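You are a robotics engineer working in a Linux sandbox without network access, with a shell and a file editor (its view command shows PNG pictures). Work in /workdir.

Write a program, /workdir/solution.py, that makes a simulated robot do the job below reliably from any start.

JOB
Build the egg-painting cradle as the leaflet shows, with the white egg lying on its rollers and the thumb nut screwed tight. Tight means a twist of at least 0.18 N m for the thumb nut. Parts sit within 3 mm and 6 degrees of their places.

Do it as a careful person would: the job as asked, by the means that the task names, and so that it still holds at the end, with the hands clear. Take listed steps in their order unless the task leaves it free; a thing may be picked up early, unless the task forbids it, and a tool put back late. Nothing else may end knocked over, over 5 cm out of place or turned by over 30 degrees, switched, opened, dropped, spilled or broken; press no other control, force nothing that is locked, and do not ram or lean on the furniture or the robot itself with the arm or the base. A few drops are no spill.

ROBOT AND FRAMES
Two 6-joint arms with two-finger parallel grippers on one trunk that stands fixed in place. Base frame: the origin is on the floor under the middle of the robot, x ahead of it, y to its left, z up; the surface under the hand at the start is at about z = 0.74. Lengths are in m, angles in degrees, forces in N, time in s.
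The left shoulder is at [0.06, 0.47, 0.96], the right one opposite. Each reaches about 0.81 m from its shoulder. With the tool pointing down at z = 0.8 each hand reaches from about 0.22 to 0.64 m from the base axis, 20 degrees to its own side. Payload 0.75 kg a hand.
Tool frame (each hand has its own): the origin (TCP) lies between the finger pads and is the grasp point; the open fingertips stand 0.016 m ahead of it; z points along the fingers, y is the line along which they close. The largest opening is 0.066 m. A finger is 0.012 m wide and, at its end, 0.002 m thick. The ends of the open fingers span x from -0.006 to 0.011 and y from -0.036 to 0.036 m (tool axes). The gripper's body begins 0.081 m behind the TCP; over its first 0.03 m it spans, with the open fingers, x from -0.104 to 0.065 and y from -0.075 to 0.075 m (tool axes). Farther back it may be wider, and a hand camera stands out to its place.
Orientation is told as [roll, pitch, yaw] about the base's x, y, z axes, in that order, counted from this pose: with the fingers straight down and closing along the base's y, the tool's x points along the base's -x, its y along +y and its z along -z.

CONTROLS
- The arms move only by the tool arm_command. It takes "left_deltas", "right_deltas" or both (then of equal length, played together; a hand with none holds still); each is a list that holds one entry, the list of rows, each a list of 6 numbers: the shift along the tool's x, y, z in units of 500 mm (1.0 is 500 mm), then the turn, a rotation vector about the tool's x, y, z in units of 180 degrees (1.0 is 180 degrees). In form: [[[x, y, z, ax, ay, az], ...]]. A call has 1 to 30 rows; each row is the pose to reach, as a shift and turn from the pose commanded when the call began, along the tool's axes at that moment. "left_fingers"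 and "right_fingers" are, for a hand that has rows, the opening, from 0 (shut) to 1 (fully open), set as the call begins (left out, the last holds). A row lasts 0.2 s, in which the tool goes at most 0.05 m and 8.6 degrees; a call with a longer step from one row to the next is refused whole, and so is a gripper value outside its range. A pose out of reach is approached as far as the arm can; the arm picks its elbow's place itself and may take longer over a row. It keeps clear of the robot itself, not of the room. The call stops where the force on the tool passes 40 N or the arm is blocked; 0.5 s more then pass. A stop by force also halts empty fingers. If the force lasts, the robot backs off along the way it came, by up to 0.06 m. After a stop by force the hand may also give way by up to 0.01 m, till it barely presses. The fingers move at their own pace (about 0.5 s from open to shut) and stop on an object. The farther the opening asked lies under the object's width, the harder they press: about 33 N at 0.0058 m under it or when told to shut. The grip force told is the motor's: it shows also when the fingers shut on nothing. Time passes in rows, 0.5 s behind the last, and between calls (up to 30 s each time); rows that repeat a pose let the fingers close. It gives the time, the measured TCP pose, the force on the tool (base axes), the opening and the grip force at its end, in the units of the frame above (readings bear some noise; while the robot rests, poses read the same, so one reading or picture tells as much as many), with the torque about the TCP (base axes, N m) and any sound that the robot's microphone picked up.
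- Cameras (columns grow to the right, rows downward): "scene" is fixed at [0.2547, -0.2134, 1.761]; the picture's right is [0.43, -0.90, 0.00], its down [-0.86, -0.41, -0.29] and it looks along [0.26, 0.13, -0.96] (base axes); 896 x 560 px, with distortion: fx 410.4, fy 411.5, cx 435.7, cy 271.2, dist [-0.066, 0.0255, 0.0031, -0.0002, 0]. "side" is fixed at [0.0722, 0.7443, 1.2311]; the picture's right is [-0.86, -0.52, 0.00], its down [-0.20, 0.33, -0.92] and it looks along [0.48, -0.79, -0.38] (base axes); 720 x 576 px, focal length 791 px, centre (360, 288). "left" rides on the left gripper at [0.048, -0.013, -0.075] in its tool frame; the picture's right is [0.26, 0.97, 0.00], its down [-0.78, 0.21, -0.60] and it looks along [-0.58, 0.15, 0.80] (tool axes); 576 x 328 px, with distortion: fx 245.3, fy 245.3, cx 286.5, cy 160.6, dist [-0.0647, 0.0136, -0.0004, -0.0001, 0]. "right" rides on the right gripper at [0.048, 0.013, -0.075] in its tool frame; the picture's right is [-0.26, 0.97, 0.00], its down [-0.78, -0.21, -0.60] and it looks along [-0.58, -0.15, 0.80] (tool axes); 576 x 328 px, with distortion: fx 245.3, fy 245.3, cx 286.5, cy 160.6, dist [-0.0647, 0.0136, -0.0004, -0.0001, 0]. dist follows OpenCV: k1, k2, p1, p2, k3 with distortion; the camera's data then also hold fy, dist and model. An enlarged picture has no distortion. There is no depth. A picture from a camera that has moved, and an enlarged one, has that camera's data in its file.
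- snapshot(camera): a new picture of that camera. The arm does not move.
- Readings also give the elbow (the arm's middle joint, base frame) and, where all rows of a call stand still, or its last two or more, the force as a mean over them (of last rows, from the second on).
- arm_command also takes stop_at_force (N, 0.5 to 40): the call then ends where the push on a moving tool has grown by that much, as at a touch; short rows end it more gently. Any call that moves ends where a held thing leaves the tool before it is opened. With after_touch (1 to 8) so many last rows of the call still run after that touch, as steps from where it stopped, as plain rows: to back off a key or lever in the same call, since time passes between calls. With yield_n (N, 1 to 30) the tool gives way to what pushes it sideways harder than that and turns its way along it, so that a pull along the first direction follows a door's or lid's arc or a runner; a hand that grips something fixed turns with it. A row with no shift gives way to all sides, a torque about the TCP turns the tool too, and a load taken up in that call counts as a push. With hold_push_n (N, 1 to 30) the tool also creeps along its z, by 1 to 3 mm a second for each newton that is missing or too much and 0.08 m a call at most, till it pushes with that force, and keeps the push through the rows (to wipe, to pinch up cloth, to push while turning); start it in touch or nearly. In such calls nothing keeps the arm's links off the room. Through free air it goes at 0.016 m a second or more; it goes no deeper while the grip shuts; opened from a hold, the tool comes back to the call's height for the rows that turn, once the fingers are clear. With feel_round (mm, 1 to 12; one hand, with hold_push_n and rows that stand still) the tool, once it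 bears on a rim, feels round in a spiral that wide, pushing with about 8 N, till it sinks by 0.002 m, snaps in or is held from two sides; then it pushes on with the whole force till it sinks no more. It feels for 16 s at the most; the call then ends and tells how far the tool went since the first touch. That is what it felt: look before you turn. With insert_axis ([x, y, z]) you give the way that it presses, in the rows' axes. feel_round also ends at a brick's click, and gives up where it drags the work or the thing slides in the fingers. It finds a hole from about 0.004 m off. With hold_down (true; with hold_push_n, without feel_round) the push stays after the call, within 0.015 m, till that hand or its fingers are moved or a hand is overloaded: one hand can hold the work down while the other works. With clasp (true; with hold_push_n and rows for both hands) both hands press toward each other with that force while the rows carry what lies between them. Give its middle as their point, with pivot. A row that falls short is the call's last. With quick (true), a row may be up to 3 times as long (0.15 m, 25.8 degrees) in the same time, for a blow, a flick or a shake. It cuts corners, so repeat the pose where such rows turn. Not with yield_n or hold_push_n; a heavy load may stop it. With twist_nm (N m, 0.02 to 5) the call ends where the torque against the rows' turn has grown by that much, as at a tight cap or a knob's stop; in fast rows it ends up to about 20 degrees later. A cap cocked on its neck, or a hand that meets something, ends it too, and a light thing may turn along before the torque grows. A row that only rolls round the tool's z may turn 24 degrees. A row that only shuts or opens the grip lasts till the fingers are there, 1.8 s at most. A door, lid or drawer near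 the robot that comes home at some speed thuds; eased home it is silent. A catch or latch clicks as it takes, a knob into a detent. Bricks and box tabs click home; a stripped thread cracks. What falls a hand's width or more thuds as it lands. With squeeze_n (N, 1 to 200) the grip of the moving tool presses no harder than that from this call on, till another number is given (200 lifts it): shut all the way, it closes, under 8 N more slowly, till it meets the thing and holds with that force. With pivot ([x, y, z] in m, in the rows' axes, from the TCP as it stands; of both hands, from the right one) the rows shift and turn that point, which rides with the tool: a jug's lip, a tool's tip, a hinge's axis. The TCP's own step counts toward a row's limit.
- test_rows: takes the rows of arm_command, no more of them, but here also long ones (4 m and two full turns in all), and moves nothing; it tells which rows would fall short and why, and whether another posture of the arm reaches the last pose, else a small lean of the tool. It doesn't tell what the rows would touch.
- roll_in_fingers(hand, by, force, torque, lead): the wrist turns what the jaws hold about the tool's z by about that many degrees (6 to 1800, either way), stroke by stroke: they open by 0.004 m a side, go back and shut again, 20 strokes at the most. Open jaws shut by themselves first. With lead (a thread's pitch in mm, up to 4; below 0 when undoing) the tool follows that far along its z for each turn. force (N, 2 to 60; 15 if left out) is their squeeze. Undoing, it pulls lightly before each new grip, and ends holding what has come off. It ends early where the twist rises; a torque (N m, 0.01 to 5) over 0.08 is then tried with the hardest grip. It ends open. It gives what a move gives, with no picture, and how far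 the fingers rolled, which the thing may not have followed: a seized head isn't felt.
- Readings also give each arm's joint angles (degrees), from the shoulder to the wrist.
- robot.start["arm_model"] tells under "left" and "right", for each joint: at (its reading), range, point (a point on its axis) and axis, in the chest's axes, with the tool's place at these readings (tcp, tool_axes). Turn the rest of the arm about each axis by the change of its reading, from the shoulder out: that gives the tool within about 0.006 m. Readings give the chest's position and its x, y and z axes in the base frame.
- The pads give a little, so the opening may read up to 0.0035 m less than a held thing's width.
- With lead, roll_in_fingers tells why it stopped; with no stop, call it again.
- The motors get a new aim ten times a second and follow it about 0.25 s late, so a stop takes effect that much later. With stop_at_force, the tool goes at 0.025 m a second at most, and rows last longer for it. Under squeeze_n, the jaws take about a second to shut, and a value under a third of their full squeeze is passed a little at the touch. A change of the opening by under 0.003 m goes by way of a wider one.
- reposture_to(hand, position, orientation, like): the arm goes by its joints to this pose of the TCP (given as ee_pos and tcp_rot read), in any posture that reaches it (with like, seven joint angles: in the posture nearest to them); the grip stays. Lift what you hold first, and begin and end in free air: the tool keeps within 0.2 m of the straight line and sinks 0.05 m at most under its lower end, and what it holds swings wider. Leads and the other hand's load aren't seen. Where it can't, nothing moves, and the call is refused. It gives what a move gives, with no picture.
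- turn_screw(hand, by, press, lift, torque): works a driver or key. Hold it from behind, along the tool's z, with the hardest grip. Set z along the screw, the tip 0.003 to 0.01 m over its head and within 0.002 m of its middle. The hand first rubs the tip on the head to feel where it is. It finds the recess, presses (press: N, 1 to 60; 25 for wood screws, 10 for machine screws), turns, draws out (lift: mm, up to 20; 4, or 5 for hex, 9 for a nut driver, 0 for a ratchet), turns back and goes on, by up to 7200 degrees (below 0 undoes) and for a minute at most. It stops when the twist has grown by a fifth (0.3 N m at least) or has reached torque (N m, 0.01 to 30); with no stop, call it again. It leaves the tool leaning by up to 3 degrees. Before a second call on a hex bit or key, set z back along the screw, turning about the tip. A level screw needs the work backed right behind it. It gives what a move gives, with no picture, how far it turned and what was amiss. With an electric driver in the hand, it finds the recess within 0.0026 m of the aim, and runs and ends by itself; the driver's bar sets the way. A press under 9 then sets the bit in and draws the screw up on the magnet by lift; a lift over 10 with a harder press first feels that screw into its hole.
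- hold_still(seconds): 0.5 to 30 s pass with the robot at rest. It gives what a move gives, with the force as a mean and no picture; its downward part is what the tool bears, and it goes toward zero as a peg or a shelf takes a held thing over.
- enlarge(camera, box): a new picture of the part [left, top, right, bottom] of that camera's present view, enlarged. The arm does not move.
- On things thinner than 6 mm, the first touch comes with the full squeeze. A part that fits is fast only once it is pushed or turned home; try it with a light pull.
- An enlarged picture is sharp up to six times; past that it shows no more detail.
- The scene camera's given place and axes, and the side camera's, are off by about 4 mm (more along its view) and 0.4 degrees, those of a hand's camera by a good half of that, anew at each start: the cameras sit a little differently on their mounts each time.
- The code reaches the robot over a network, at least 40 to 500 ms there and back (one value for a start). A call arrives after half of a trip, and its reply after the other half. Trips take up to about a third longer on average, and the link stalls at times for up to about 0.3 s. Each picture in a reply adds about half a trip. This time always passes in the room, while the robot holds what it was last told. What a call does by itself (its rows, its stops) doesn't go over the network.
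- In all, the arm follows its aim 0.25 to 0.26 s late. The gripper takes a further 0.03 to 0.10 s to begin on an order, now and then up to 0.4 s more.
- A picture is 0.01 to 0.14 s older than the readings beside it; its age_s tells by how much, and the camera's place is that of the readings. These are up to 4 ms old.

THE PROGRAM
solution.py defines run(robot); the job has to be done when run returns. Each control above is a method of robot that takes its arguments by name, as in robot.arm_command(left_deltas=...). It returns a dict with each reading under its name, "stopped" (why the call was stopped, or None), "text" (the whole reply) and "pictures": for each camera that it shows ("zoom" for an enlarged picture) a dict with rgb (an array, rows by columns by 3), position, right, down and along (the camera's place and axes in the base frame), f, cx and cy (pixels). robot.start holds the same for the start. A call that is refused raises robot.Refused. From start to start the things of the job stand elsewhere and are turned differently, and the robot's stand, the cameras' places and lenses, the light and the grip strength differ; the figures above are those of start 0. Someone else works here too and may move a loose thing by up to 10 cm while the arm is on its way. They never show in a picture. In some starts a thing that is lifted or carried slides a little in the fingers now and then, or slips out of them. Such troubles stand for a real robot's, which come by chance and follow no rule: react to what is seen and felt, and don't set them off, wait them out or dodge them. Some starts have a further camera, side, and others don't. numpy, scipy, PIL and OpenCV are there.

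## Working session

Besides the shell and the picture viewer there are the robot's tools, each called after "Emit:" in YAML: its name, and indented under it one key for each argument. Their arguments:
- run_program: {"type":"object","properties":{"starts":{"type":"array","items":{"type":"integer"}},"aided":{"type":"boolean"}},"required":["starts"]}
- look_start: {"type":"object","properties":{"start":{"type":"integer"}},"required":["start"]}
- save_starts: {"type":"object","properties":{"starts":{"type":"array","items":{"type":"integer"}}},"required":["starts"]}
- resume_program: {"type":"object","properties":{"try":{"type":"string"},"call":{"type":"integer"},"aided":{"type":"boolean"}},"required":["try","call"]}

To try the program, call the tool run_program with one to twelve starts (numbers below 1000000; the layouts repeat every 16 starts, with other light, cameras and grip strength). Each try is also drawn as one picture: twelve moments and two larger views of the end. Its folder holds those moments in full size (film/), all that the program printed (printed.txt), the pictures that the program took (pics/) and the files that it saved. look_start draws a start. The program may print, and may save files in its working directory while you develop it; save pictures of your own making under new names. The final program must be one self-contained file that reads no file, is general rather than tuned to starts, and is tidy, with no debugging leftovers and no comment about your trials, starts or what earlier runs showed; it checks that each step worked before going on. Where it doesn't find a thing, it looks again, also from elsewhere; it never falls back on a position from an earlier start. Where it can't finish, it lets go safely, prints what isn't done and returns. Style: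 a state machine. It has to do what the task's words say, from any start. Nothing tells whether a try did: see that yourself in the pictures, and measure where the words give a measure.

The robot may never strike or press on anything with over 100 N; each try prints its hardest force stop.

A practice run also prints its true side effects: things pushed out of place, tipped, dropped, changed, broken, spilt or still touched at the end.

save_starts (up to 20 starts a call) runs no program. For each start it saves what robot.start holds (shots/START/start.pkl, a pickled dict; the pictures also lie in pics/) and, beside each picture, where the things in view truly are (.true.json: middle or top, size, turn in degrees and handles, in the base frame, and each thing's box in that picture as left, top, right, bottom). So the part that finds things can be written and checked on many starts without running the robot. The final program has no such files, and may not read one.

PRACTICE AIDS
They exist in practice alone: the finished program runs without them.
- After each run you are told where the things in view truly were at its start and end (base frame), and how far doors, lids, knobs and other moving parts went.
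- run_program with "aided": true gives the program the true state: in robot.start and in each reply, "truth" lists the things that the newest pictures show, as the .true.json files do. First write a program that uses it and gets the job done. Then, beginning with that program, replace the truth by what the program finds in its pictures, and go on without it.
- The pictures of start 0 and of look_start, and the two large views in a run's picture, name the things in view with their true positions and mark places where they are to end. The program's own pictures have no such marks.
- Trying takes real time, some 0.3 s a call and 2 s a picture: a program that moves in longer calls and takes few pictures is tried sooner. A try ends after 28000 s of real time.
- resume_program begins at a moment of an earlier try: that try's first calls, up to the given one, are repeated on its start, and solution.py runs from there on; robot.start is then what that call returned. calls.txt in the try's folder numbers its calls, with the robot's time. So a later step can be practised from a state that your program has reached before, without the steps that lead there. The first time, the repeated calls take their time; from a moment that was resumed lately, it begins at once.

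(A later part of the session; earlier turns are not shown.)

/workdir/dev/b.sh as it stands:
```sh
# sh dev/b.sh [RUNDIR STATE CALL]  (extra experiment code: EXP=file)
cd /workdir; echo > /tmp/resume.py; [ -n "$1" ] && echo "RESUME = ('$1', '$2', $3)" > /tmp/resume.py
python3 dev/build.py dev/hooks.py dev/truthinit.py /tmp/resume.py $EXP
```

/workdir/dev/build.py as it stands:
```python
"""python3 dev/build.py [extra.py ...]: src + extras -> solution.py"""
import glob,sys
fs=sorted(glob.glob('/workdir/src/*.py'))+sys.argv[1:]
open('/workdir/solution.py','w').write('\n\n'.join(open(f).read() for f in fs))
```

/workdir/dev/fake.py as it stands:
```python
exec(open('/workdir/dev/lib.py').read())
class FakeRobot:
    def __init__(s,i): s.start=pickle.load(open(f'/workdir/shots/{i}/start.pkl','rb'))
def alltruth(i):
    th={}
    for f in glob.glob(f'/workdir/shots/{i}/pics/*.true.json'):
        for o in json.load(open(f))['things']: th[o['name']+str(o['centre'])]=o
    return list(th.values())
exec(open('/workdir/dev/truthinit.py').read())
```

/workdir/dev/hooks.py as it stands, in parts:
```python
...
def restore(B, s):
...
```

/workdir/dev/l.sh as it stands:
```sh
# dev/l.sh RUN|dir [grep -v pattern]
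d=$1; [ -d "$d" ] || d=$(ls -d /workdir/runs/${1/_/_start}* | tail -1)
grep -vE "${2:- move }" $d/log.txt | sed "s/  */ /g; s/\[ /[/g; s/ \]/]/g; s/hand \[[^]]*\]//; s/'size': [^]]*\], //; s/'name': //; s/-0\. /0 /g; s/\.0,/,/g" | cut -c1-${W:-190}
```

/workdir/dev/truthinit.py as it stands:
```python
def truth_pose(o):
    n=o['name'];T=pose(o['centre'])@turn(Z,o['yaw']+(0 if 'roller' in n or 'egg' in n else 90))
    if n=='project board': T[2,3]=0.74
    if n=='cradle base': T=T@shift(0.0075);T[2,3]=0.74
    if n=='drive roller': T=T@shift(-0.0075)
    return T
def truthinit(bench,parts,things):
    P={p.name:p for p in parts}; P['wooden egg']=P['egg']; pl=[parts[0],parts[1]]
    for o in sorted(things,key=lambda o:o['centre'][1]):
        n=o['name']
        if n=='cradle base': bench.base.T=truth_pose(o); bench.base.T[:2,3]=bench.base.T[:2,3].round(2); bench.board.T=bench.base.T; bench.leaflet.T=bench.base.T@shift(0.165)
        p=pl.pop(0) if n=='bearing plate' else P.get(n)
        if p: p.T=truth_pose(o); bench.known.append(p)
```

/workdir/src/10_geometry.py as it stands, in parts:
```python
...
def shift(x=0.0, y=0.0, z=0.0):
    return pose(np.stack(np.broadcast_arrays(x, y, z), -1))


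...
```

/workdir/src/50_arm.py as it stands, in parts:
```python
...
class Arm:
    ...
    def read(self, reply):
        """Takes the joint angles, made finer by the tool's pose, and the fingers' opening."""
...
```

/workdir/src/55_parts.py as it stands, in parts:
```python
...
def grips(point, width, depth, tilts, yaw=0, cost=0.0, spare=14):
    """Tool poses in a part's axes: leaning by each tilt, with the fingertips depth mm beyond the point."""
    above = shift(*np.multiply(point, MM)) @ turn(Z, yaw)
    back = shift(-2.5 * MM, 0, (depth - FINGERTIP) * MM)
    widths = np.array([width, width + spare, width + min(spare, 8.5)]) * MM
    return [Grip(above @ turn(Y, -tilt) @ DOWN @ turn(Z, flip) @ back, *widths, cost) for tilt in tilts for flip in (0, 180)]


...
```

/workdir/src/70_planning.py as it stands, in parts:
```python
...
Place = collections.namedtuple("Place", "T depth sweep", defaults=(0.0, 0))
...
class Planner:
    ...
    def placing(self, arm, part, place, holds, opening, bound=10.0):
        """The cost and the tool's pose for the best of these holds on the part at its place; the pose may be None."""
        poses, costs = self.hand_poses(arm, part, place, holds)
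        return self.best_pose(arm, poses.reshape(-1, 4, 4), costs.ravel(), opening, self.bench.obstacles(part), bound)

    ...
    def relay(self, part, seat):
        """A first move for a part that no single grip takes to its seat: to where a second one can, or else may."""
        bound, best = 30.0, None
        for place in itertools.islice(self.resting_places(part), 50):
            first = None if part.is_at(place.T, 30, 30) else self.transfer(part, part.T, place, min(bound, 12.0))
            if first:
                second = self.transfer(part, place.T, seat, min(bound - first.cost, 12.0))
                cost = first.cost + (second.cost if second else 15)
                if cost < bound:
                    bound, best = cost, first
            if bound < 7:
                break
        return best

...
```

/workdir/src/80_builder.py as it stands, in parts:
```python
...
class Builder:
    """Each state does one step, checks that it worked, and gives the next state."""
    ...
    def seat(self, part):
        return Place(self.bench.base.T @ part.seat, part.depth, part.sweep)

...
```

```bash
cd /workdir && sed -i 's/if bound < 7:/if bound < 3:/' src/70_planning.py && ls /tmp/sim12/steady*; cat > /tmp/t5.py <<'E'
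exec(open('/workdir/dev/fake.py').read())
import os; os.chdir('/tmp'); exec(open('/workdir/dev/hooks.py').read())
B=Builder(FakeRobot(12)); restore(B,pickle.load(open(sorted(glob.glob('/tmp/sim12/steady*'))[0],'rb')))
p=B.part; P=B.planner; print(p.T, B.bench.leaflet.T,B.bench.base.T)
p.T=shift(z=(p.T - B.seat(p).T)[2, 3]) @ B.seat(p).T
for arm in B.arms:
     for stroke in (90,70,50,30):
      out=[]
      for tilt in range(30,76,3):
        c,T=P.placing(arm,p,Place(p.T,0,stroke),[g.T for g in grips((0,0,3),28,5,[tilt])],.042,30)
        if T is not None: out.append('%d:%.1f'%(tilt,c))
      if out: print(arm.side,stroke,*out)
E
export OPENBLAS_NUM_THREADS=1; python3 /tmp/t5.py &  python3 /tmp/t2.py 12 15 7 5 > /tmp/o15; wait; cat /tmp/o15; bash dev/l.sh /tmp/sim12 ' move | look ' | grep -n -B12 -A6 'STATE steady' | head -50
```

```text
/tmp/sim12/steady524.pkl
/tmp/sim12/steady530.pkl
/tmp/sim12/steady535.pkl
/tmp/sim12/steady540.pkl
/tmp/sim12/steady545.pkl
/tmp/sim12/steady550.pkl
/tmp/sim12/steady555.pkl
[[ 0.98 -0.17  0.    0.62]
 [ 0.17  0.98  0.   -0.02]
 [-0.   -0.    1.    0.89]
 [ 0.    0.    0.    1.  ]] [[ 1.   -0.    0.    0.77]
 [ 0.    1.    0.   -0.02]
 [ 0.    0.    1.    0.74]
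 [ 0.    0.    0.    1.  ]] [[ 1.    0.    0.    0.59]
 [-0.    1.    0.   -0.02]
 [ 0.    0.    1.    0.74]
 [ 0.    0.    0.    1.  ]]
left 50 57:4.4
left 30 51:2.9 54:2.3 57:3.2
right 70 54:4.0
right 50 45:3.2 48:2.3 51:1.9 54:2.8
right 30 42:2.6 45:1.9 48:1.5 51:1.8 54:2.8 57:3.1 60:3.4 66:3.6 69:3.2 72:3.1 75:3.1
12 l0.9/45>r1.4/39 l1.8/59 r2.8/0(0 w48 e99,52) r2.3/0(0 w48 e84,62) r1.7/19 r3.7/55 r2.9/50 | screw 50 right 51 camdown [48. 55. 41.] [36. 24. 45.] [1.02 1.36 1.54] True 2s
15 l0.5/34>r1.0/39 l1.1/29 r1.8/0(0 w20 e81,58) r1.2/0(0 w20 e93,60) r1.3/19 r2.1/55 r1.9/40 | screw 70 right 45 camdown [45. 65. 53.] [55. 27. 47.] [1.21 0.59 0.74] True 2s
7 l3.4/55 l0.4/24 r5.1/19(48 w15 e48,60)>l1.5/0(0 w20 e105,54) l1.5/0(0 w20 e69,55) l1.2/10 r4.1/55 r2.8/50 | screw 70 left 45 camdown [56. 68. 48.] [45. 26. 54.] [0.55 0.64 1.  ] True 31s
5 l1.2/45>r0.6/35 l1.2/49 r0.6/0(0 w20 e101,73) r1.0/9(-31 w20 e64,66) l0.5/19>r0.8/0 r1.1/45 r0.6/29 | screw 90 right 36 camdown [61. 80. 67.] [60. 32. 53.] [0.35 0.04 0.16] True 2s
179-485 602 STATE grip thumb nut cpu 207 wall 215
180-488 606 shut 26.8 0 err [0 0 -0.]
181-489 607 STATE carry thumb nut cpu 207 wall 215
182-492 607 off [-301.32 23.87 -104.93] 86.8 w 26.8
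183-500 623 off [-1.13 -0.21 24.44] 1.8 w 26.8
184-501 625 STATE enter thumb nut cpu 213 wall 221
185-507 626 off [0.35 -1.17 5.75] 2.5 w 26.8
186-510 630 STATE lower thumb nut cpu 217 wall 227
187-515 630 off [0 -0.18 -1.79] 0.2 w 26.8
188-516 636 STATE release thumb nut cpu 222 wall 235
189-524 640 off [0.04 -0.01 -0.04] 0.1 w 36.5
190-524 640 STATE choose thumb nut cpu 226 wall 241
191:524 640 STATE steady thumb nut cpu 226 wall 241
192-527 653 TROUBLE no hand can turn it
193-527 653 STATE recover thumb nut cpu 227 wall 242
194-527 653 STATE survey thumb nut cpu 227 wall 242
195-530 653 found [590. -19.9 740.]
196-530 653 STATE choose thumb nut cpu 230 wall 248
197:530 653 STATE steady thumb nut cpu 230 wall 248
198-530 653 TROUBLE no hand can turn it
199-530 653 STATE recover thumb nut cpu 230 wall 248
200-530 653 STATE survey thumb nut cpu 230 wall 248
201-535 656 found [590. -19.9 740.]
202-535 656 STATE choose thumb nut cpu 233 wall 253
203:535 656 STATE steady thumb nut cpu 233 wall 253
204-537 660 TROUBLE no hand can turn it
205-537 660 STATE recover thumb nut cpu 233 wall 253
206-537 660 STATE survey thumb nut cpu 233 wall 253
207-540 660 found [590. -19.9 740.]
208-540 660 STATE choose thumb nut cpu 236 wall 256
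209:540 660 STATE steady thumb nut cpu 236 wall 256
210-540 660 TROUBLE no hand can turn it
211-540 660 STATE recover thumb nut cpu 236 wall 256
212-540 660 STATE survey thumb nut cpu 236 wall 256
213-545 664 found [590. -19.9 740.]
214-545 664 STATE choose thumb nut cpu 239 wall 259
215:545 664 STATE steady thumb nut cpu 239 wall 259
216-547 668 TROUBLE no hand can turn it
217-547 668 STATE recover thumb nut cpu 240 wall 259
218-547 668 STATE survey thumb nut cpu 240 wall 259
219-550 668 found [590. -19.9 740.]
220-550 668 STATE choose thumb nut cpu 243 wall 263
221:550 668 STATE steady thumb nut cpu 243 wall 263
222-550 668 TROUBLE no hand can turn it
223-550 668 STATE recover thumb nut cpu 243 wall 263
224-550 668 STATE survey thumb nut cpu 243 wall 263
225-555 672 found [590. -19.9 740.]
226-555 672 STATE choose thumb nut cpu 246 wall 266
227:555 672 STATE steady thumb nut cpu 246 wall 266
228-557 675 TROUBLE no hand can turn it
```

```bash
cd /workdir && sh dev/b.sh
```

```text
(no output)
```

Emit:
run_program:
  starts: [34,33,38]
  aided: true

```text
start 34: the program ran to its end; ended at 1024 s after 670 calls; force stops 0; side effects: none; picture: runs/019_start34/film.png
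truly, at the start (base frame, m): bearing plate middle [0.54, 0.245, 0.777], turned -90.0 degrees; bearing plate middle [0.54, 0.185, 0.777], turned -90.0 degrees; plain roller middle [0.467, -0.272, 0.751], turned -169.0 degrees; drive roller middle [0.523, -0.168, 0.763], turned -90.0 degrees; wooden egg middle [0.498, 0.307, 0.768], turned -178.0 degrees; pen guide middle [0.435, -0.13, 0.751], turned -90.0 degrees; thumb nut middle [0.376, -0.184, 0.753], turned -122.0 degrees; cradle base middle [0.482, 0.03, 0.815], turned -90.0 degrees; project board middle [0.49, 0.03, 0.754], turned -90.0 degrees
truly, at the end (base frame, m): bearing plate middle [0.534, 0.245, 0.783], turned -90.0 degrees; bearing plate middle [0.475, -0.02, 0.784], turned -90.0 degrees; plain roller middle [0.467, -0.272, 0.751], turned -169.0 degrees; drive roller middle [0.522, -0.167, 0.763], turned -90.0 degrees; wooden egg middle [0.496, 0.307, 0.768], turned -178.0 degrees; pen guide middle [0.435, -0.13, 0.751], turned -90.0 degrees; thumb nut middle [0.376, -0.184, 0.753], turned -122.0 degrees; egg-shaped soap middle [0.42, 0.69, 0.749], turned -170.0 degrees
left plate: it doesn't go in
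left plate: it isn't down in its place
left plate: it doesn't go in
left plate: it doesn't go in
left plate: it doesn't go in
left plate: it isn't down in its place
left plate: it doesn't go in
left plate: it doesn't go in
Not done: the left plate isn't in its place; the plain roller isn't in its place; the drive roller isn't in its place; the egg isn't in its place; the pen guide isn't in its place; the thumb nut isn't in its place; the thumb nut isn't tight

start 33: the program ran to its end; ended at 1720 s after 1042 calls; force stops 0; side effects: none; picture: runs/019_start33/film.png
truly, at the start (base frame, m): bearing plate middle [0.59, 0.245, 0.777], turned -90.0 degrees; bearing plate middle [0.59, 0.185, 0.777], turned -90.0 degrees; plain roller middle [0.539, -0.289, 0.751], turned 8.0 degrees; drive roller middle [0.395, -0.244, 0.751], turned -40.0 degrees; wooden egg middle [0.594, 0.356, 0.762], turned -59.0 degrees; pen guide middle [0.485, -0.13, 0.751], turned -90.0 degrees; thumb nut middle [0.358, 0.039, 0.747], turned -27.0 degrees; cradle base middle [0.533, 0.03, 0.815], turned -90.0 degrees; project board middle [0.54, 0.03, 0.754], turned -90.0 degrees
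truly, at the end (base frame, m): bearing plate middle [0.523, 0.079, 0.784], turned -89.0 degrees; bearing plate middle [0.525, -0.021, 0.784], turned -89.0 degrees; plain roller middle [0.541, 0.029, 0.804], turned 91.0 degrees; drive roller middle [0.507, 0.022, 0.804], turned -89.0 degrees; wooden egg middle [0.524, 0.028, 0.83], turned -90.0 degrees; pen guide middle [0.561, 0.029, 0.871], turned -89.0 degrees; thumb nut middle [0.336, 0.028, 0.747], turned -48.0 degrees; egg-shaped soap middle [0.47, 0.69, 0.749], turned -170.0 degrees
left plate: it doesn't go in
left plate: it doesn't go in
left plate: it doesn't go in
left plate: it doesn't go in
left plate: it isn't down in its place
thumb nut: the fingers missed it
Not done: the thumb nut isn't in its place; the thumb nut isn't tight

start 38: the program ran to its end; ended at 871 s after 530 calls; force stops 0; side effects: none; picture: runs/019_start38/film.png
truly, at the start (base frame, m): bearing plate middle [0.54, 0.145, 0.777], turned -90.0 degrees; bearing plate middle [0.54, 0.085, 0.777], turned -90.0 degrees; plain roller middle [0.575, -0.26, 0.763], turned -90.0 degrees; drive roller middle [0.523, -0.267, 0.763], turned -90.0 degrees; wooden egg middle [0.373, 0.042, 0.768], turned 85.0 degrees; pen guide middle [0.435, -0.23, 0.751], turned -90.0 degrees; thumb nut middle [0.402, -0.364, 0.747], turned 32.0 degrees; cradle base middle [0.483, -0.07, 0.815], turned -90.0 degrees; project board middle [0.49, -0.07, 0.754], turned -90.0 degrees
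truly, at the end (base frame, m): bearing plate middle [0.476, -0.02, 0.784], turned -90.0 degrees; bearing plate middle [0.476, -0.12, 0.784], turned -90.0 degrees; plain roller middle [0.493, -0.07, 0.804], turned 90.0 degrees; drive roller middle [0.459, -0.077, 0.804], turned -90.0 degrees; wooden egg middle [0.476, -0.068, 0.83], turned -88.0 degrees; pen guide middle [0.513, -0.07, 0.871], turned -89.0 degrees; thumb nut middle [0.31, 0.007, 0.753], turned 1.0 degrees; cradle base middle [0.483, -0.07, 0.815], turned -90.0 degrees; egg-shaped soap middle [0.42, 0.59, 0.749], turned -170.0 degrees; project board middle [0.49, -0.07, 0.754], turned -90.0 degrees
egg: it doesn't sit right
thumb nut: it isn't where it was
thumb nut: row 1 steps farther than a row can; nothing moved
thumb nut: row 1 steps farther than a row can; nothing moved
thumb nut: row 1 steps farther than a row can; nothing moved
thumb nut: row 1 steps farther than a row can; nothing moved
thumb nut: row 1 steps farther than a row can; nothing moved
thumb nut: row 1 steps farther than a row can; nothing moved
thumb nut: row 1 steps farther than a row can; nothing moved
thumb nut: row 1 steps farther than a row can; nothing moved
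thumb nut: row 1 steps farther than a row can; nothing moved
thumb nut: row 1 steps farther than a row can; nothing moved
Not done: the thumb nut isn't in its place; the thumb nut isn't tight
```

```bash
cd /workdir; bash dev/l.sh 019_34 'XXXX' | awk '$1>=30 && $1<=175' | cut -c1-170
```

```text
31 106 move right dq [-0.03 -0.02 0.37 0.64 -0.26 -0.56] err [-0.35 -0.49 -1.] F [1.1, 0.6, -0.9] w 66.0
32 106 look right  board 0.95 base 0.76 [-1.99 0 -0.37]
33 111 move right dq [0.08 0.21 -0.64 -0.15 0.37 -0.14] err [0.67 1.24 1.54] F [0.2, -0.7, -0.1] w 66.0
34 111 look right  board 0.97 base 0.95 [-0.08 -0.18 0.09]
35 117 move right dq [0.2 0.28 -0.16 -0.01 0.36 0.2] err [0.08 0.87 -0.45] F [-0.8, 0.8, -1.1] w 66.0
35 117 STATE choose right plate cpu 13 wall 116
35 117 STATE locate right plate cpu 13 wall 116
36 124 move left dq [-0.06 -0.24 0.01 -0.17 0.09 -0.08] err [0.19 -0.81 2.61] F [0, -0.4, -1.6] w 66.0
39 124 look left  board 0.95 base 0.83 [-0.02 -0.22 -0.07] right plate 0.77 [-5.48 -5.27 13.91 -0.37 1.23 0.46]
39 124 off [66.06 204.52 -5.54] 0.5 w 66.0 vs truth [4.29 -10.02 0.46] 90
39 124 STATE think right plate cpu 15 wall 126
39 124 plan 1.28 left [-41. 41. 100. 94. 31. 56.] w 8 [0.77 0. -0.64] [478.23 -29.53 783.]
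39 124 STATE approach right plate cpu 15 wall 126
42 142 move left dq [-0.07 -0.22 -0.04 0.05 0.18 -0.01] err [0.5 -0.59 2.57] F [1.2, -0.1, -0.7] w 21.6
45 142 look left  board 0.98 base 0.93 [0.09 0.11 -0.01] right plate 0.91 [0.08 0.31 -0.01 0.62 -0.11 0.04]
45 142 off [66.06 204.71 -5.55] 0.2 w 21.6 vs truth [4.38 -9.7 0.45] 90
45 142 STATE grip right plate cpu 16 wall 144
46 145 move left dq [0.17 -0.31 0.24 0.34 0.01 -0.34] err [0.72 1.57 2.04] F [-0.7, 1.2, -1.1] w 21.6
47 147 move left dq [0.01 -0.12 0.39 0.09 -0.01 0.14] err [-1.46 1.34 -0.81] F [-1.5, 1.4, -0.2] w 21.6
48 148 move left dq [0.01 -0.11 0.25 -0.62 0 0.44] err [-1.5 1.51 -0.93] F [-1, 1.6, -1.7] w 21.6
49 150 move left dq [0.13 -0.14 0.15 0.56 -0.15 -0.25] err [0.61 0.44 0.92] F [-1.2, -0.1, -1.7] w 21.6
50 151 shut 6.9 28.7 err [0.58 0.42 0.91]
51 153 move left dq [-0.03 0.13 -0.09 0.52 -0.01 -0.39] err [0.57 -0.81 -0.13] F [-0.7, 0.5, -1.2] w 6.9
51 153 STATE carry right plate cpu 16 wall 155
53 153 look left  board 0.96 base 0.96 [0.14 -0.18 0.04] right plate 0.90 [0.55 -0.68 1.4 -0.93 0.26 -0.07]
53 153 off [67. 203.38 25.72] 0.9 w 6.9 vs truth [4.49 -11.23 1.72] 89
55 162 move left dq [0.09 0.06 0.08 0.24 -0.05 -0.18] err [0.98 0.93 -0.66] F [-1.1, 1, -0.4] w 6.9
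56 167 move right dq [-0.06 -0.39 0.53 -0.11 -0.26 -0.17] err [-0.96 -1.08 0.35] F [0.9, 0.2, -1.1] w 66.0
60 167 look left  board 0.88 base 0.86 [-0.19 0.09 0.21] right plate 0.87 [1.23 -0.09 -0.5 0.46 -0.15 0.01]
60 167 off [1.98 0.86 32.86] 0.6 w 6.9 vs truth [4.46 -9.71 -1.14] 90
61 171 move left dq [0. 0.43 -0.78 -0.59 0.13 0.82] err [0.09 -1.6 -1.3] F [-3.3, 6.6, 0.2] w 6.9
61 171 STATE enter right plate cpu 19 wall 185
62 172 move left dq [-0.01 0.26 -0.72 -0.32 0.35 0.42] err [0.61 -1.15 0.86] F [-3.7, 6.7, 0.3] w 6.9
66 172 look left  board 0.87 base 0.82 [-0.03 -0.01 0.01] right plate 0.81 [-0.27 0.33 -0.45 0.13 0.09 0.09]
66 172 off [0.13 -0.7 16.44] 0.2 w 6.9 vs truth [4.58 -10.28 -0.56] 90
67 176 move left dq [-0.01 0.11 -0.15 -0.12 0.01 -0.] err [-0.11 -0.39 -0.51] F [-3.8, 6.1, -0.5] w 6.9
68 178 move left dq [-0.04 -0.08 -0.23 -0.07 0.14 0.17] err [0.19 -0.92 2.07] F [-1.1, 4.9, 1.0] w 6.9
69 179 move left dq [0.03 -0.13 0.1 0.07 -0.09 -0.16] err [0.31 -0.05 0.97] F [2.2, -3.9, -1.7] w 6.9
69 179 STATE lower right plate cpu 21 wall 199
70 180 move left dq [0.04 0.05 -0.37 -0.06 0.06 0.13] err [1.03 -0.89 1.57] F [1.8, -4.9, -0.8] w 6.9
71 182 move left dq [0.03 -0.26 0.29 0.25 -0.35 -0.26] err [0.39 -0.49 1.53] F [0, 0.1, -0.6] w 6.9
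72 183 move left dq [0.05 -0.08 0.14 0.2 -0.28 -0.25] err [0.53 -0.29 0.41] F [5.8, -10.1, -0.8] w 6.9
73 185 move left dq [-0.02 0 -0.27 0.25 0.11 -0.12] err [0.93 -0.99 2.15] F [2.5, -9.4, 1.1] w 6.9
77 185 look left  board 0.85 base 0.80 [0.17 -0.33 0.08] right plate 0.81 [-0.15 -0.18 0.64 -0.12 0.06 0.6]
77 185 off [0.3 -0.79 0.84] 0.6 w 6.9 vs truth [3.99 -10.73 -0.16] 91
77 185 STATE release right plate cpu 22 wall 216
78 189 move left dq [0.03 -0.11 0.2 0.05 -0.19 -0.17] err [-0.02 0.08 0.08] F [-0.9, 3.7, -0.5] w 6.9
80 192 move left dq [0.01 0.3 -0.24 0.17 0.2 -0.3] err [0.6 0.45 -1.45] F [0, -2.4, -1.4] w 16.8
85 192 look left  board 0.87 base 0.83 [0.04 0 -0.02] right plate 0.91 [0.01 0.41 -0.21 0.25 0.17 -0.63]
85 192 off [0.25 -0.33 0.7] 0.2 w 16.8 vs truth [3.96 -10.26 -0.3] 90
85 192 STATE choose right plate cpu 24 wall 231
85 192 STATE locate left plate cpu 24 wall 231
86 200 move right dq [0.08 0.39 -0.32 -0.05 0.16 0.25] err [1.2 -0.24 -0.01] F [0, -0.9, 0.4] w 66.0
88 208 move left dq [-0.03 -0.1 -0.09 -0.26 0.12 0.3] err [0.41 -0.98 1.81] F [2.3, -0.4, 0.2] w 16.8
92 210 look left  board 0.95 base 0.86 [-0.15 -4.71 -0.38] left plate 0.83 [-5.14 -6.14 13.65 -0.91 0.6 0.55]
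92 210 off [65.8 169.67 -5.77] 0.6 w 66.0 vs truth [5.7 -9.87 0.23] 90
92 210 STATE think left plate cpu 25 wall 249
92 210 plan 0.19 left [-28. 38. 91. 14. 35. 142.] w 8 [-0.34 0. -0.94] [478.9 65.46 783.]
92 210 STATE approach left plate cpu 25 wall 249
93 216 move left dq [0.08 0.1 -0.18 -0.03 0.09 -0.1] err [0.81 0.35 -0.05] F [-1.6, 2.7, -1.7] w 21.9
96 216 look left  board 0.95 base 0.75 [-0.67 1.83 -0.45] left plate 0.92 [-0.1 -0.03 1.03 0.72 0.07 -0.15]
96 216 off [65.97 167.7 -4.73] 0.5 w 21.9 vs truth [5.6 -9.9 1.27] 90
96 216 STATE grip left plate cpu 26 wall 255
97 219 move left dq [-0.04 0.15 -0.22 0.18 -0.1 -0.08] err [1.18 -0.73 -0.09] F [1.4, -0.4, -1.0] w 21.9
98 220 move left dq [-0.09 0.21 -0.09 0.09 -0.17 -0.24] err [0.15 -0.91 -1.29] F [-0.5, -0.1, -1.9] w 21.9
99 222 move left dq [-0.03 0.13 0.04 -0.32 0.12 0.15] err [-1.43 -0.17 -1.66] F [-1.6, 1.6, -1.4] w 21.9
100 223 move left dq [-0.03 0.1 -0.24 0.33 -0.03 -0.29] err [1.48 -0.41 0.48] F [3.2, -1.7, -1.1] w 21.9
101 224 shut 6.9 28.5 err [1.46 -0.45 0.5]
102 226 move left dq [0.06 -0.01 0.26 0.09 -0.01 -0.04] err [-1.04 1.4 -1.24] F [2.4, -0.6, -1.3] w 6.9
102 226 STATE carry left plate cpu 26 wall 262
104 226 look left  board 0.40 base 0.62 [0.04 0.62 -0.28] left plate 0.74 [0.97 -0.08 0.19 -0.15 -0.8 -0.3]
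104 226 off [65.61 168.38 24.2] 0.9 w 6.9 vs truth [6.53 -9.52 1.2] 269
105 232 move left dq [0.06 -0.11 0.01 -0.08 0.31 0.35] err [-0.2 1.04 0.79] F [-3.9, 4.6, -0.8] w 6.9
106 237 move right dq [-0.08 -0.36 0.28 -0.31 -0.03 -0.14] err [-0.2 -1.55 1.16] F [-3.7, -0.3, -1.2] w 66.0
110 237 look left  board 0.81 base 0.83 [0.92 2.3 1.24] left plate 0.89 [1.66 -1.71 -1.12 0.1 0.55 0.66]
110 237 off [1.6 -5.23 33.65] 0.8 w 6.9 vs truth [5.36 -10.15 -1.35] -90
111 241 move left dq [-0.07 0.03 0.31 -0.14 -0.19 -0.09] err [-1.67 0.02 -1.97] F [-1.6, 1.1, -1.0] w 6.9
111 241 STATE enter left plate cpu 29 wall 279
112 243 move left dq [0.09 0.08 -0.03 -0.01 -0.36 -0.09] err [1.16 -0.43 -0.45] F [-0.5, 0.1, -1.5] w 6.9
116 243 look left  board 0.85 base 0.78 [0.06 0.1 0.01] left plate 0.81 [-0.31 1.22 -1.06 0.18 0.16 -0.12]
116 243 off [0.83 -2.03 14.5] 0.7 w 6.9 vs truth [5.64 -9.84 -1.5] -90
117 247 move left dq [-0.12 0.16 -0.01 0.09 -0.07 -0.18] err [-0.73 -0.65 -1.4] F [2.9, -4.5, -1.3] w 6.9
118 248 move left dq [-0.11 0.13 0.08 0.24 -0.28 -0.14] err [-0.25 -0.67 -1.41] F [5.2, -5.2, -1.1] w 6.9
119 250 move left dq [0.02 0.11 0.05 -0.2 -0.28 0.22] err [-0.18 -0.54 -1.33] F [6, -5.2, -1.7] w 6.9
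120 251 move left dq [0.02 0.02 -0.03 0.08 0.11 -0.19] err [0.16 0.52 -0.11] F [-0.5, -0.9, -1.3] w 6.9
121 253 move left dq [0.02 -0.02 -0.01 -0.01 0.02 0.22] err [0.14 0.09 0.28] F [-1.2, 1.7, -0.2] w 6.9
122 254 move left dq [0.04 -0.27 -0.08 -0.12 0.24 0.39] err [0.37 -0.11 2.92] F [-1, 0.7, 0.3] w 6.9
123 256 move left dq [-0.02 -0.34 0.11 -0.16 -0.07 0.04] err [-0.21 -0.77 2.69] F [4.6, -5.2, -0.4] w 6.9
127 256 look left  board 0.85 base 0.79 [0.01 -0.07 -0.] left plate 0.92 [-0.12 -0.15 -0.12 -0.07 -0.01 0.02]
127 256 off [-0.3 -3.53 18.56] 0.8 w 6.9 vs truth [5.52 -9.42 -1.44] -90
128 260 move left dq [0.04 -0.22 0.11 0.08 0.19 -0.03] err [0.08 0.97 1.56] F [1.7, -1.7, -0.2] w 6.9
129 261 move left dq [-0.03 -0.02 0.04 -0.02 -0.4 0.15] err [0.36 -1.33 0.26] F [-0.3, 0, -1.6] w 6.9
130 263 move left dq [-0.01 -0.02 -0.08 0.06 0.12 0.05] err [0.21 0.01 0.64] F [4, -4.4, -0.8] w 6.9
131 264 move left dq [0.02 -0.17 0.36 0.1 -0.08 -0.14] err [-0.57 1.2 -0.15] F [2, -3.4, -0.4] w 6.9
132 266 move left dq [0.01 -0.42 0.31 0.17 -0.04 -0.19] err [0.11 0.6 2.68] F [-3.4, 4.3, -0.3] w 6.9
133 267 move left dq [-0.02 0.32 -0.64 -0.26 0.17 -0.01] err [0.81 -2.06 0.03] F [5.4, -6, -0.2] w 6.9
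137 267 look left  board 0.84 base 0.79 [-0.06 0.03 -0.01] left plate 0.81 [0.07 0.03 0.07 0.09 0 -0.02]
137 267 off [0.94 -4.74 16.08] 0.9 w 6.9 vs truth [5.71 -9.59 -0.92] -90
138 271 move left dq [-0.04 0.17 -0.27 -0.07 0.15 0.1] err [0.02 -0.72 -0.37] F [2.4, -3.2, -0.3] w 6.9
139 273 move left dq [-0.01 0.14 -0.25 0.21 0.15 -0.21] err [0.85 -0.08 0.11] F [1.5, -1.5, -1.7] w 6.9
140 274 move left dq [-0.03 0.08 0.07 -0.19 -0.04 0.36] err [-0.92 -0.16 -1.26] F [2.3, -2.5, -1.2] w 6.9
141 276 move left dq [0.12 0.06 -0.48 -0.18 0.42 0.2] err [1.33 -0.1 1.64] F [2.5, -3.3, -0.2] w 6.9
142 277 move left dq [0.07 0.01 0.04 0.12 -0.08 -0.12] err [0.73 0.61 -0.15] F [3.2, -4.4, 1.5] w 6.9
143 278 move left dq [0.02 -0.3 0.03 0.22 0.17 -0.06] err [0.77 0.48 2.83] F [-0.9, 0.9, 1.0] w 6.9
144 280 move left dq [-0.02 -0.01 -0.03 -0.1 0.14 -0.07] err [-0.45 0.03 0.05] F [4.5, -4.6, -0.2] w 6.9
148 280 look left  board 0.85 base 0.78 [0.06 -0.02 0.01] left plate 0.80 [0.19 -0.29 -0.07 -0.01 0.05 -0.03]
148 280 off [-0.28 -2.85 15.97] 0.8 w 6.9 vs truth [5.54 -9.72 -1.03] -90
149 283 move left dq [-0.1 0 -0.01 0.03 0.08 -0.28] err [-0.73 -0.51 0.06] F [0.1, 0.8, -1.0] w 6.9
150 285 move left dq [-0.08 -0.02 0.08 0. -0.24 0.12] err [-0.39 -0.98 -0.05] F [0.3, -2.7, -0.4] w 6.9
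151 286 move left dq [-0.05 -0.02 -0.09 0.04 0.3 -0.1] err [-0.37 0.18 0.54] F [0.2, -1, -0.8] w 6.9
152 288 move left dq [0.07 -0.14 0.08 0.1 0.27 0.08] err [0.16 1.5 0.87] F [-2.7, 3.3, -0.7] w 6.9
153 289 move left dq [0. -0.29 0.05 0.31 0.03 -0.36] err [1.01 0.18 2.83] F [-1.5, 2.5, 1.4] w 6.9
154 291 move left dq [0.06 0.14 -0.03 -0.1 -0.26 0.37] err [0.51 -0.31 -1.17] F [4.6, -6.2, 0.3] w 6.9
158 291 look left  board 0.86 base 0.79 [-0.01 -0.01 -0.01] left plate 0.82 [-0.05 0.07 0.09 -0.05 0.01 0.08]
158 291 off [0.47 -2.9 14.92] 0.5 w 6.9 vs truth [5.3 -9.78 -1.08] -90
159 295 move left dq [-0.07 0.01 -0.01 -0.07 0.37 0.16] err [-1.26 0.51 -0.32] F [-1.9, 2, 0.1] w 6.9
160 296 move left dq [0.09 0.01 -0.05 0.01 -0.17 0.02] err [1.14 -0.03 0.31] F [2.4, -1.9, -1.4] w 6.9
161 298 move left dq [-0.02 0 0.38 0.01 0.06 -0.08] err [-1.62 1.65 -2.02] F [-3.3, 4, -1.7] w 6.9
162 299 move left dq [-0.04 -0.03 0.08 0.09 -0.23 0.12] err [0.1 -0.56 0.06] F [2.4, -3, -1.7] w 6.9
163 301 move left dq [0.09 -0.27 0.24 0.16 -0.12 -0.22] err [0.72 0.99 1.55] F [0.1, 0.9, -0.7] w 6.9
164 302 move left dq [0.06 -0.33 0.04 0.11 0.24 0.08] err [0.65 0.81 2.96] F [1.1, -0.9, 0.2] w 6.9
165 304 move left dq [0.08 0.11 0. -0.13 -0.07 0.05] err [0.16 0.39 -1.17] F [5.6, -7.2, -1.4] w 6.9
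169 304 look left  board 0.85 base 0.78 [0.01 0.01 0.] left plate 0.82 [-0.11 0.23 0.18 0.07 0.05 -0.04]
169 304 off [0.06 -2.01 14.99] 0.8 w 6.9 vs truth [5.9 -9.88 -1.01] -90
170 308 move left dq [0.1 -0.12 0.73 -0.02 -0.18 0.04] err [-1.58 2.97 -2.62] F [-3.5, 4.4, -2.0] w 6.9
171 310 move left dq [0.03 -0.15 0.23 0.04 -0.12 0.] err [-0.09 0.59 0.33] F [-0.9, 1.3, -1.2] w 6.9
172 311 move left dq [0.01 -0.05 -0.22 0.14 0.1 -0.] err [1.12 -0.45 1.74] F [5.7, -5, -0.7] w 6.9
173 312 move left dq [0.03 -0.18 -0.25 -0.21 0.3 -0.12] err [0.44 -0.64 2.75] F [2.5, -4.3, 0.8] w 6.9
173 312 TROUBLE it doesn't go in
173 312 STATE recover left plate cpu 39 wall 361
174 314 move left dq [-0.01 0. -0.11 -0.01 0.23 -0.05] err [-0.16 0.12 0.41] F [0.1, -0.5, -1.1] w 6.9
174 314 STATE carry left plate cpu 39 wall 362
```

```bash
cd /workdir && cat dev/ov.py; python3 dev/ov.py 019_34 92 96; bash dev/l.sh 019_34 ' move ' | awk '$1<=35' | cut -c1-250
```

```text
"""python3 dev/ov.py RUNDIR call... : overlays of the looks that ended at these calls (or plain pictures)"""
exec(open('/workdir/dev/fake.py').read())
import os
d=sys.argv[1]; d=d if '/' in d else '/workdir/runs/'+d.replace('_','_start')
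log,LOOKS,MOVES=pickle.load(open(d+'/log.pkl','rb'))
r=FakeRobot(0); a=Arm(r,'left'); b=Bench(r,[a]); B={x.name:x for x in kit()+[b.table,b.board,b.base,b.leaflet,a.palm,a.finger,a.forearm]}
PIC=dict(zip([l[0] for l in log if l[1]=='enlarge'][::-1],sorted(glob.glob(d+'/pics/*zoom.png'),key=lambda f:int(f.split('/')[-1].split('_')[0]))[::-1]))
if os.path.exists('/tmp/m.png'): os.remove('/tmp/m.png')
H=int(os.environ.get('H',400)); ims=[]
for n in map(int,sys.argv[2:]):
    L=[l for l in LOOKS if l[0]==n]
    if not L:
        im=cv2.imread(PIC[n]); ims.append(cv2.resize(im,None,fx=H/im.shape[0],fy=H/im.shape[0],interpolation=cv2.INTER_AREA)); continue
    _,tag,vs,bs,os_=L[-1]
    for k,T in vs:
        p=loadpic(PIC[k]); v=View(p,T)
        ims.append(draw(v,[B[n].at(T) for n,T in bs],[B[n].at(T) for n,T in os_ if n in B],H/p['rgb'].shape[0])[:H])
W=int(os.environ.get('W',1560)); rows=[[]]
for im in ims:
    if sum(i.shape[1] for i in rows[-1])+im.shape[1]>W: rows.append([])
    rows[-1].append(cv2.resize(im,(im.shape[1],H)))
rows=[np.hstack(r) for r in rows if r]; W=max(r.shape[1] for r in rows)
cv2.imwrite('/tmp/m.png',np.vstack([np.pad(r,((0,0),(0,W-r.shape[1]),(0,0))) for r in rows]))
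0 0 STATE survey right plate cpu 1 wall 1
5 10 found [493.9 20.5 740.] ('thumb nut', [379, -194, 753.0]) ('pen guide', [438, -139, 751.0]) ('egg', [502, 296, 771.0]) ('drive roller', [527, -170, 759.0]) ('plain roller', [470, -282, 
5 10 STATE calibrate right plate cpu 8 wall 23
7 22 look left  board 0.95 base 0.71 [-0.19 -0.78 -0.02]
9 27 look left  board 0.92 base 0.92 [1.45 0.41 -0.31]
11 33 look left  board 0.86 base 0.79 [-1.72 -0.37 0.29]
14 44 look left  board 0.91 base 0.92 [1.46 -1. -0.]
16 51 look left  board 0.96 base 0.88 [0.61 1.37 0.02]
18 57 look left  board 0.90 base 0.73 [-1.68 -0.71 0.14]
21 69 look right  board 0.85 base 0.94 [0.39 1.71 0.2]
24 78 look right  board 0.97 base 0.92 [1.18 -0.51 -0.23]
27 89 look right  board 0.96 base 0.68 [-1.78 0.53 -0.12]
29 95 look right  board 0.98 base 0.91 [1.95 -0.35 0.36]
32 106 look right  board 0.95 base 0.76 [-1.99 0 -0.37]
34 111 look right  board 0.97 base 0.95 [-0.08 -0.18 0.09]
35 117 STATE choose right plate cpu 13 wall 116
35 117 STATE locate right plate cpu 13 wall 116
```

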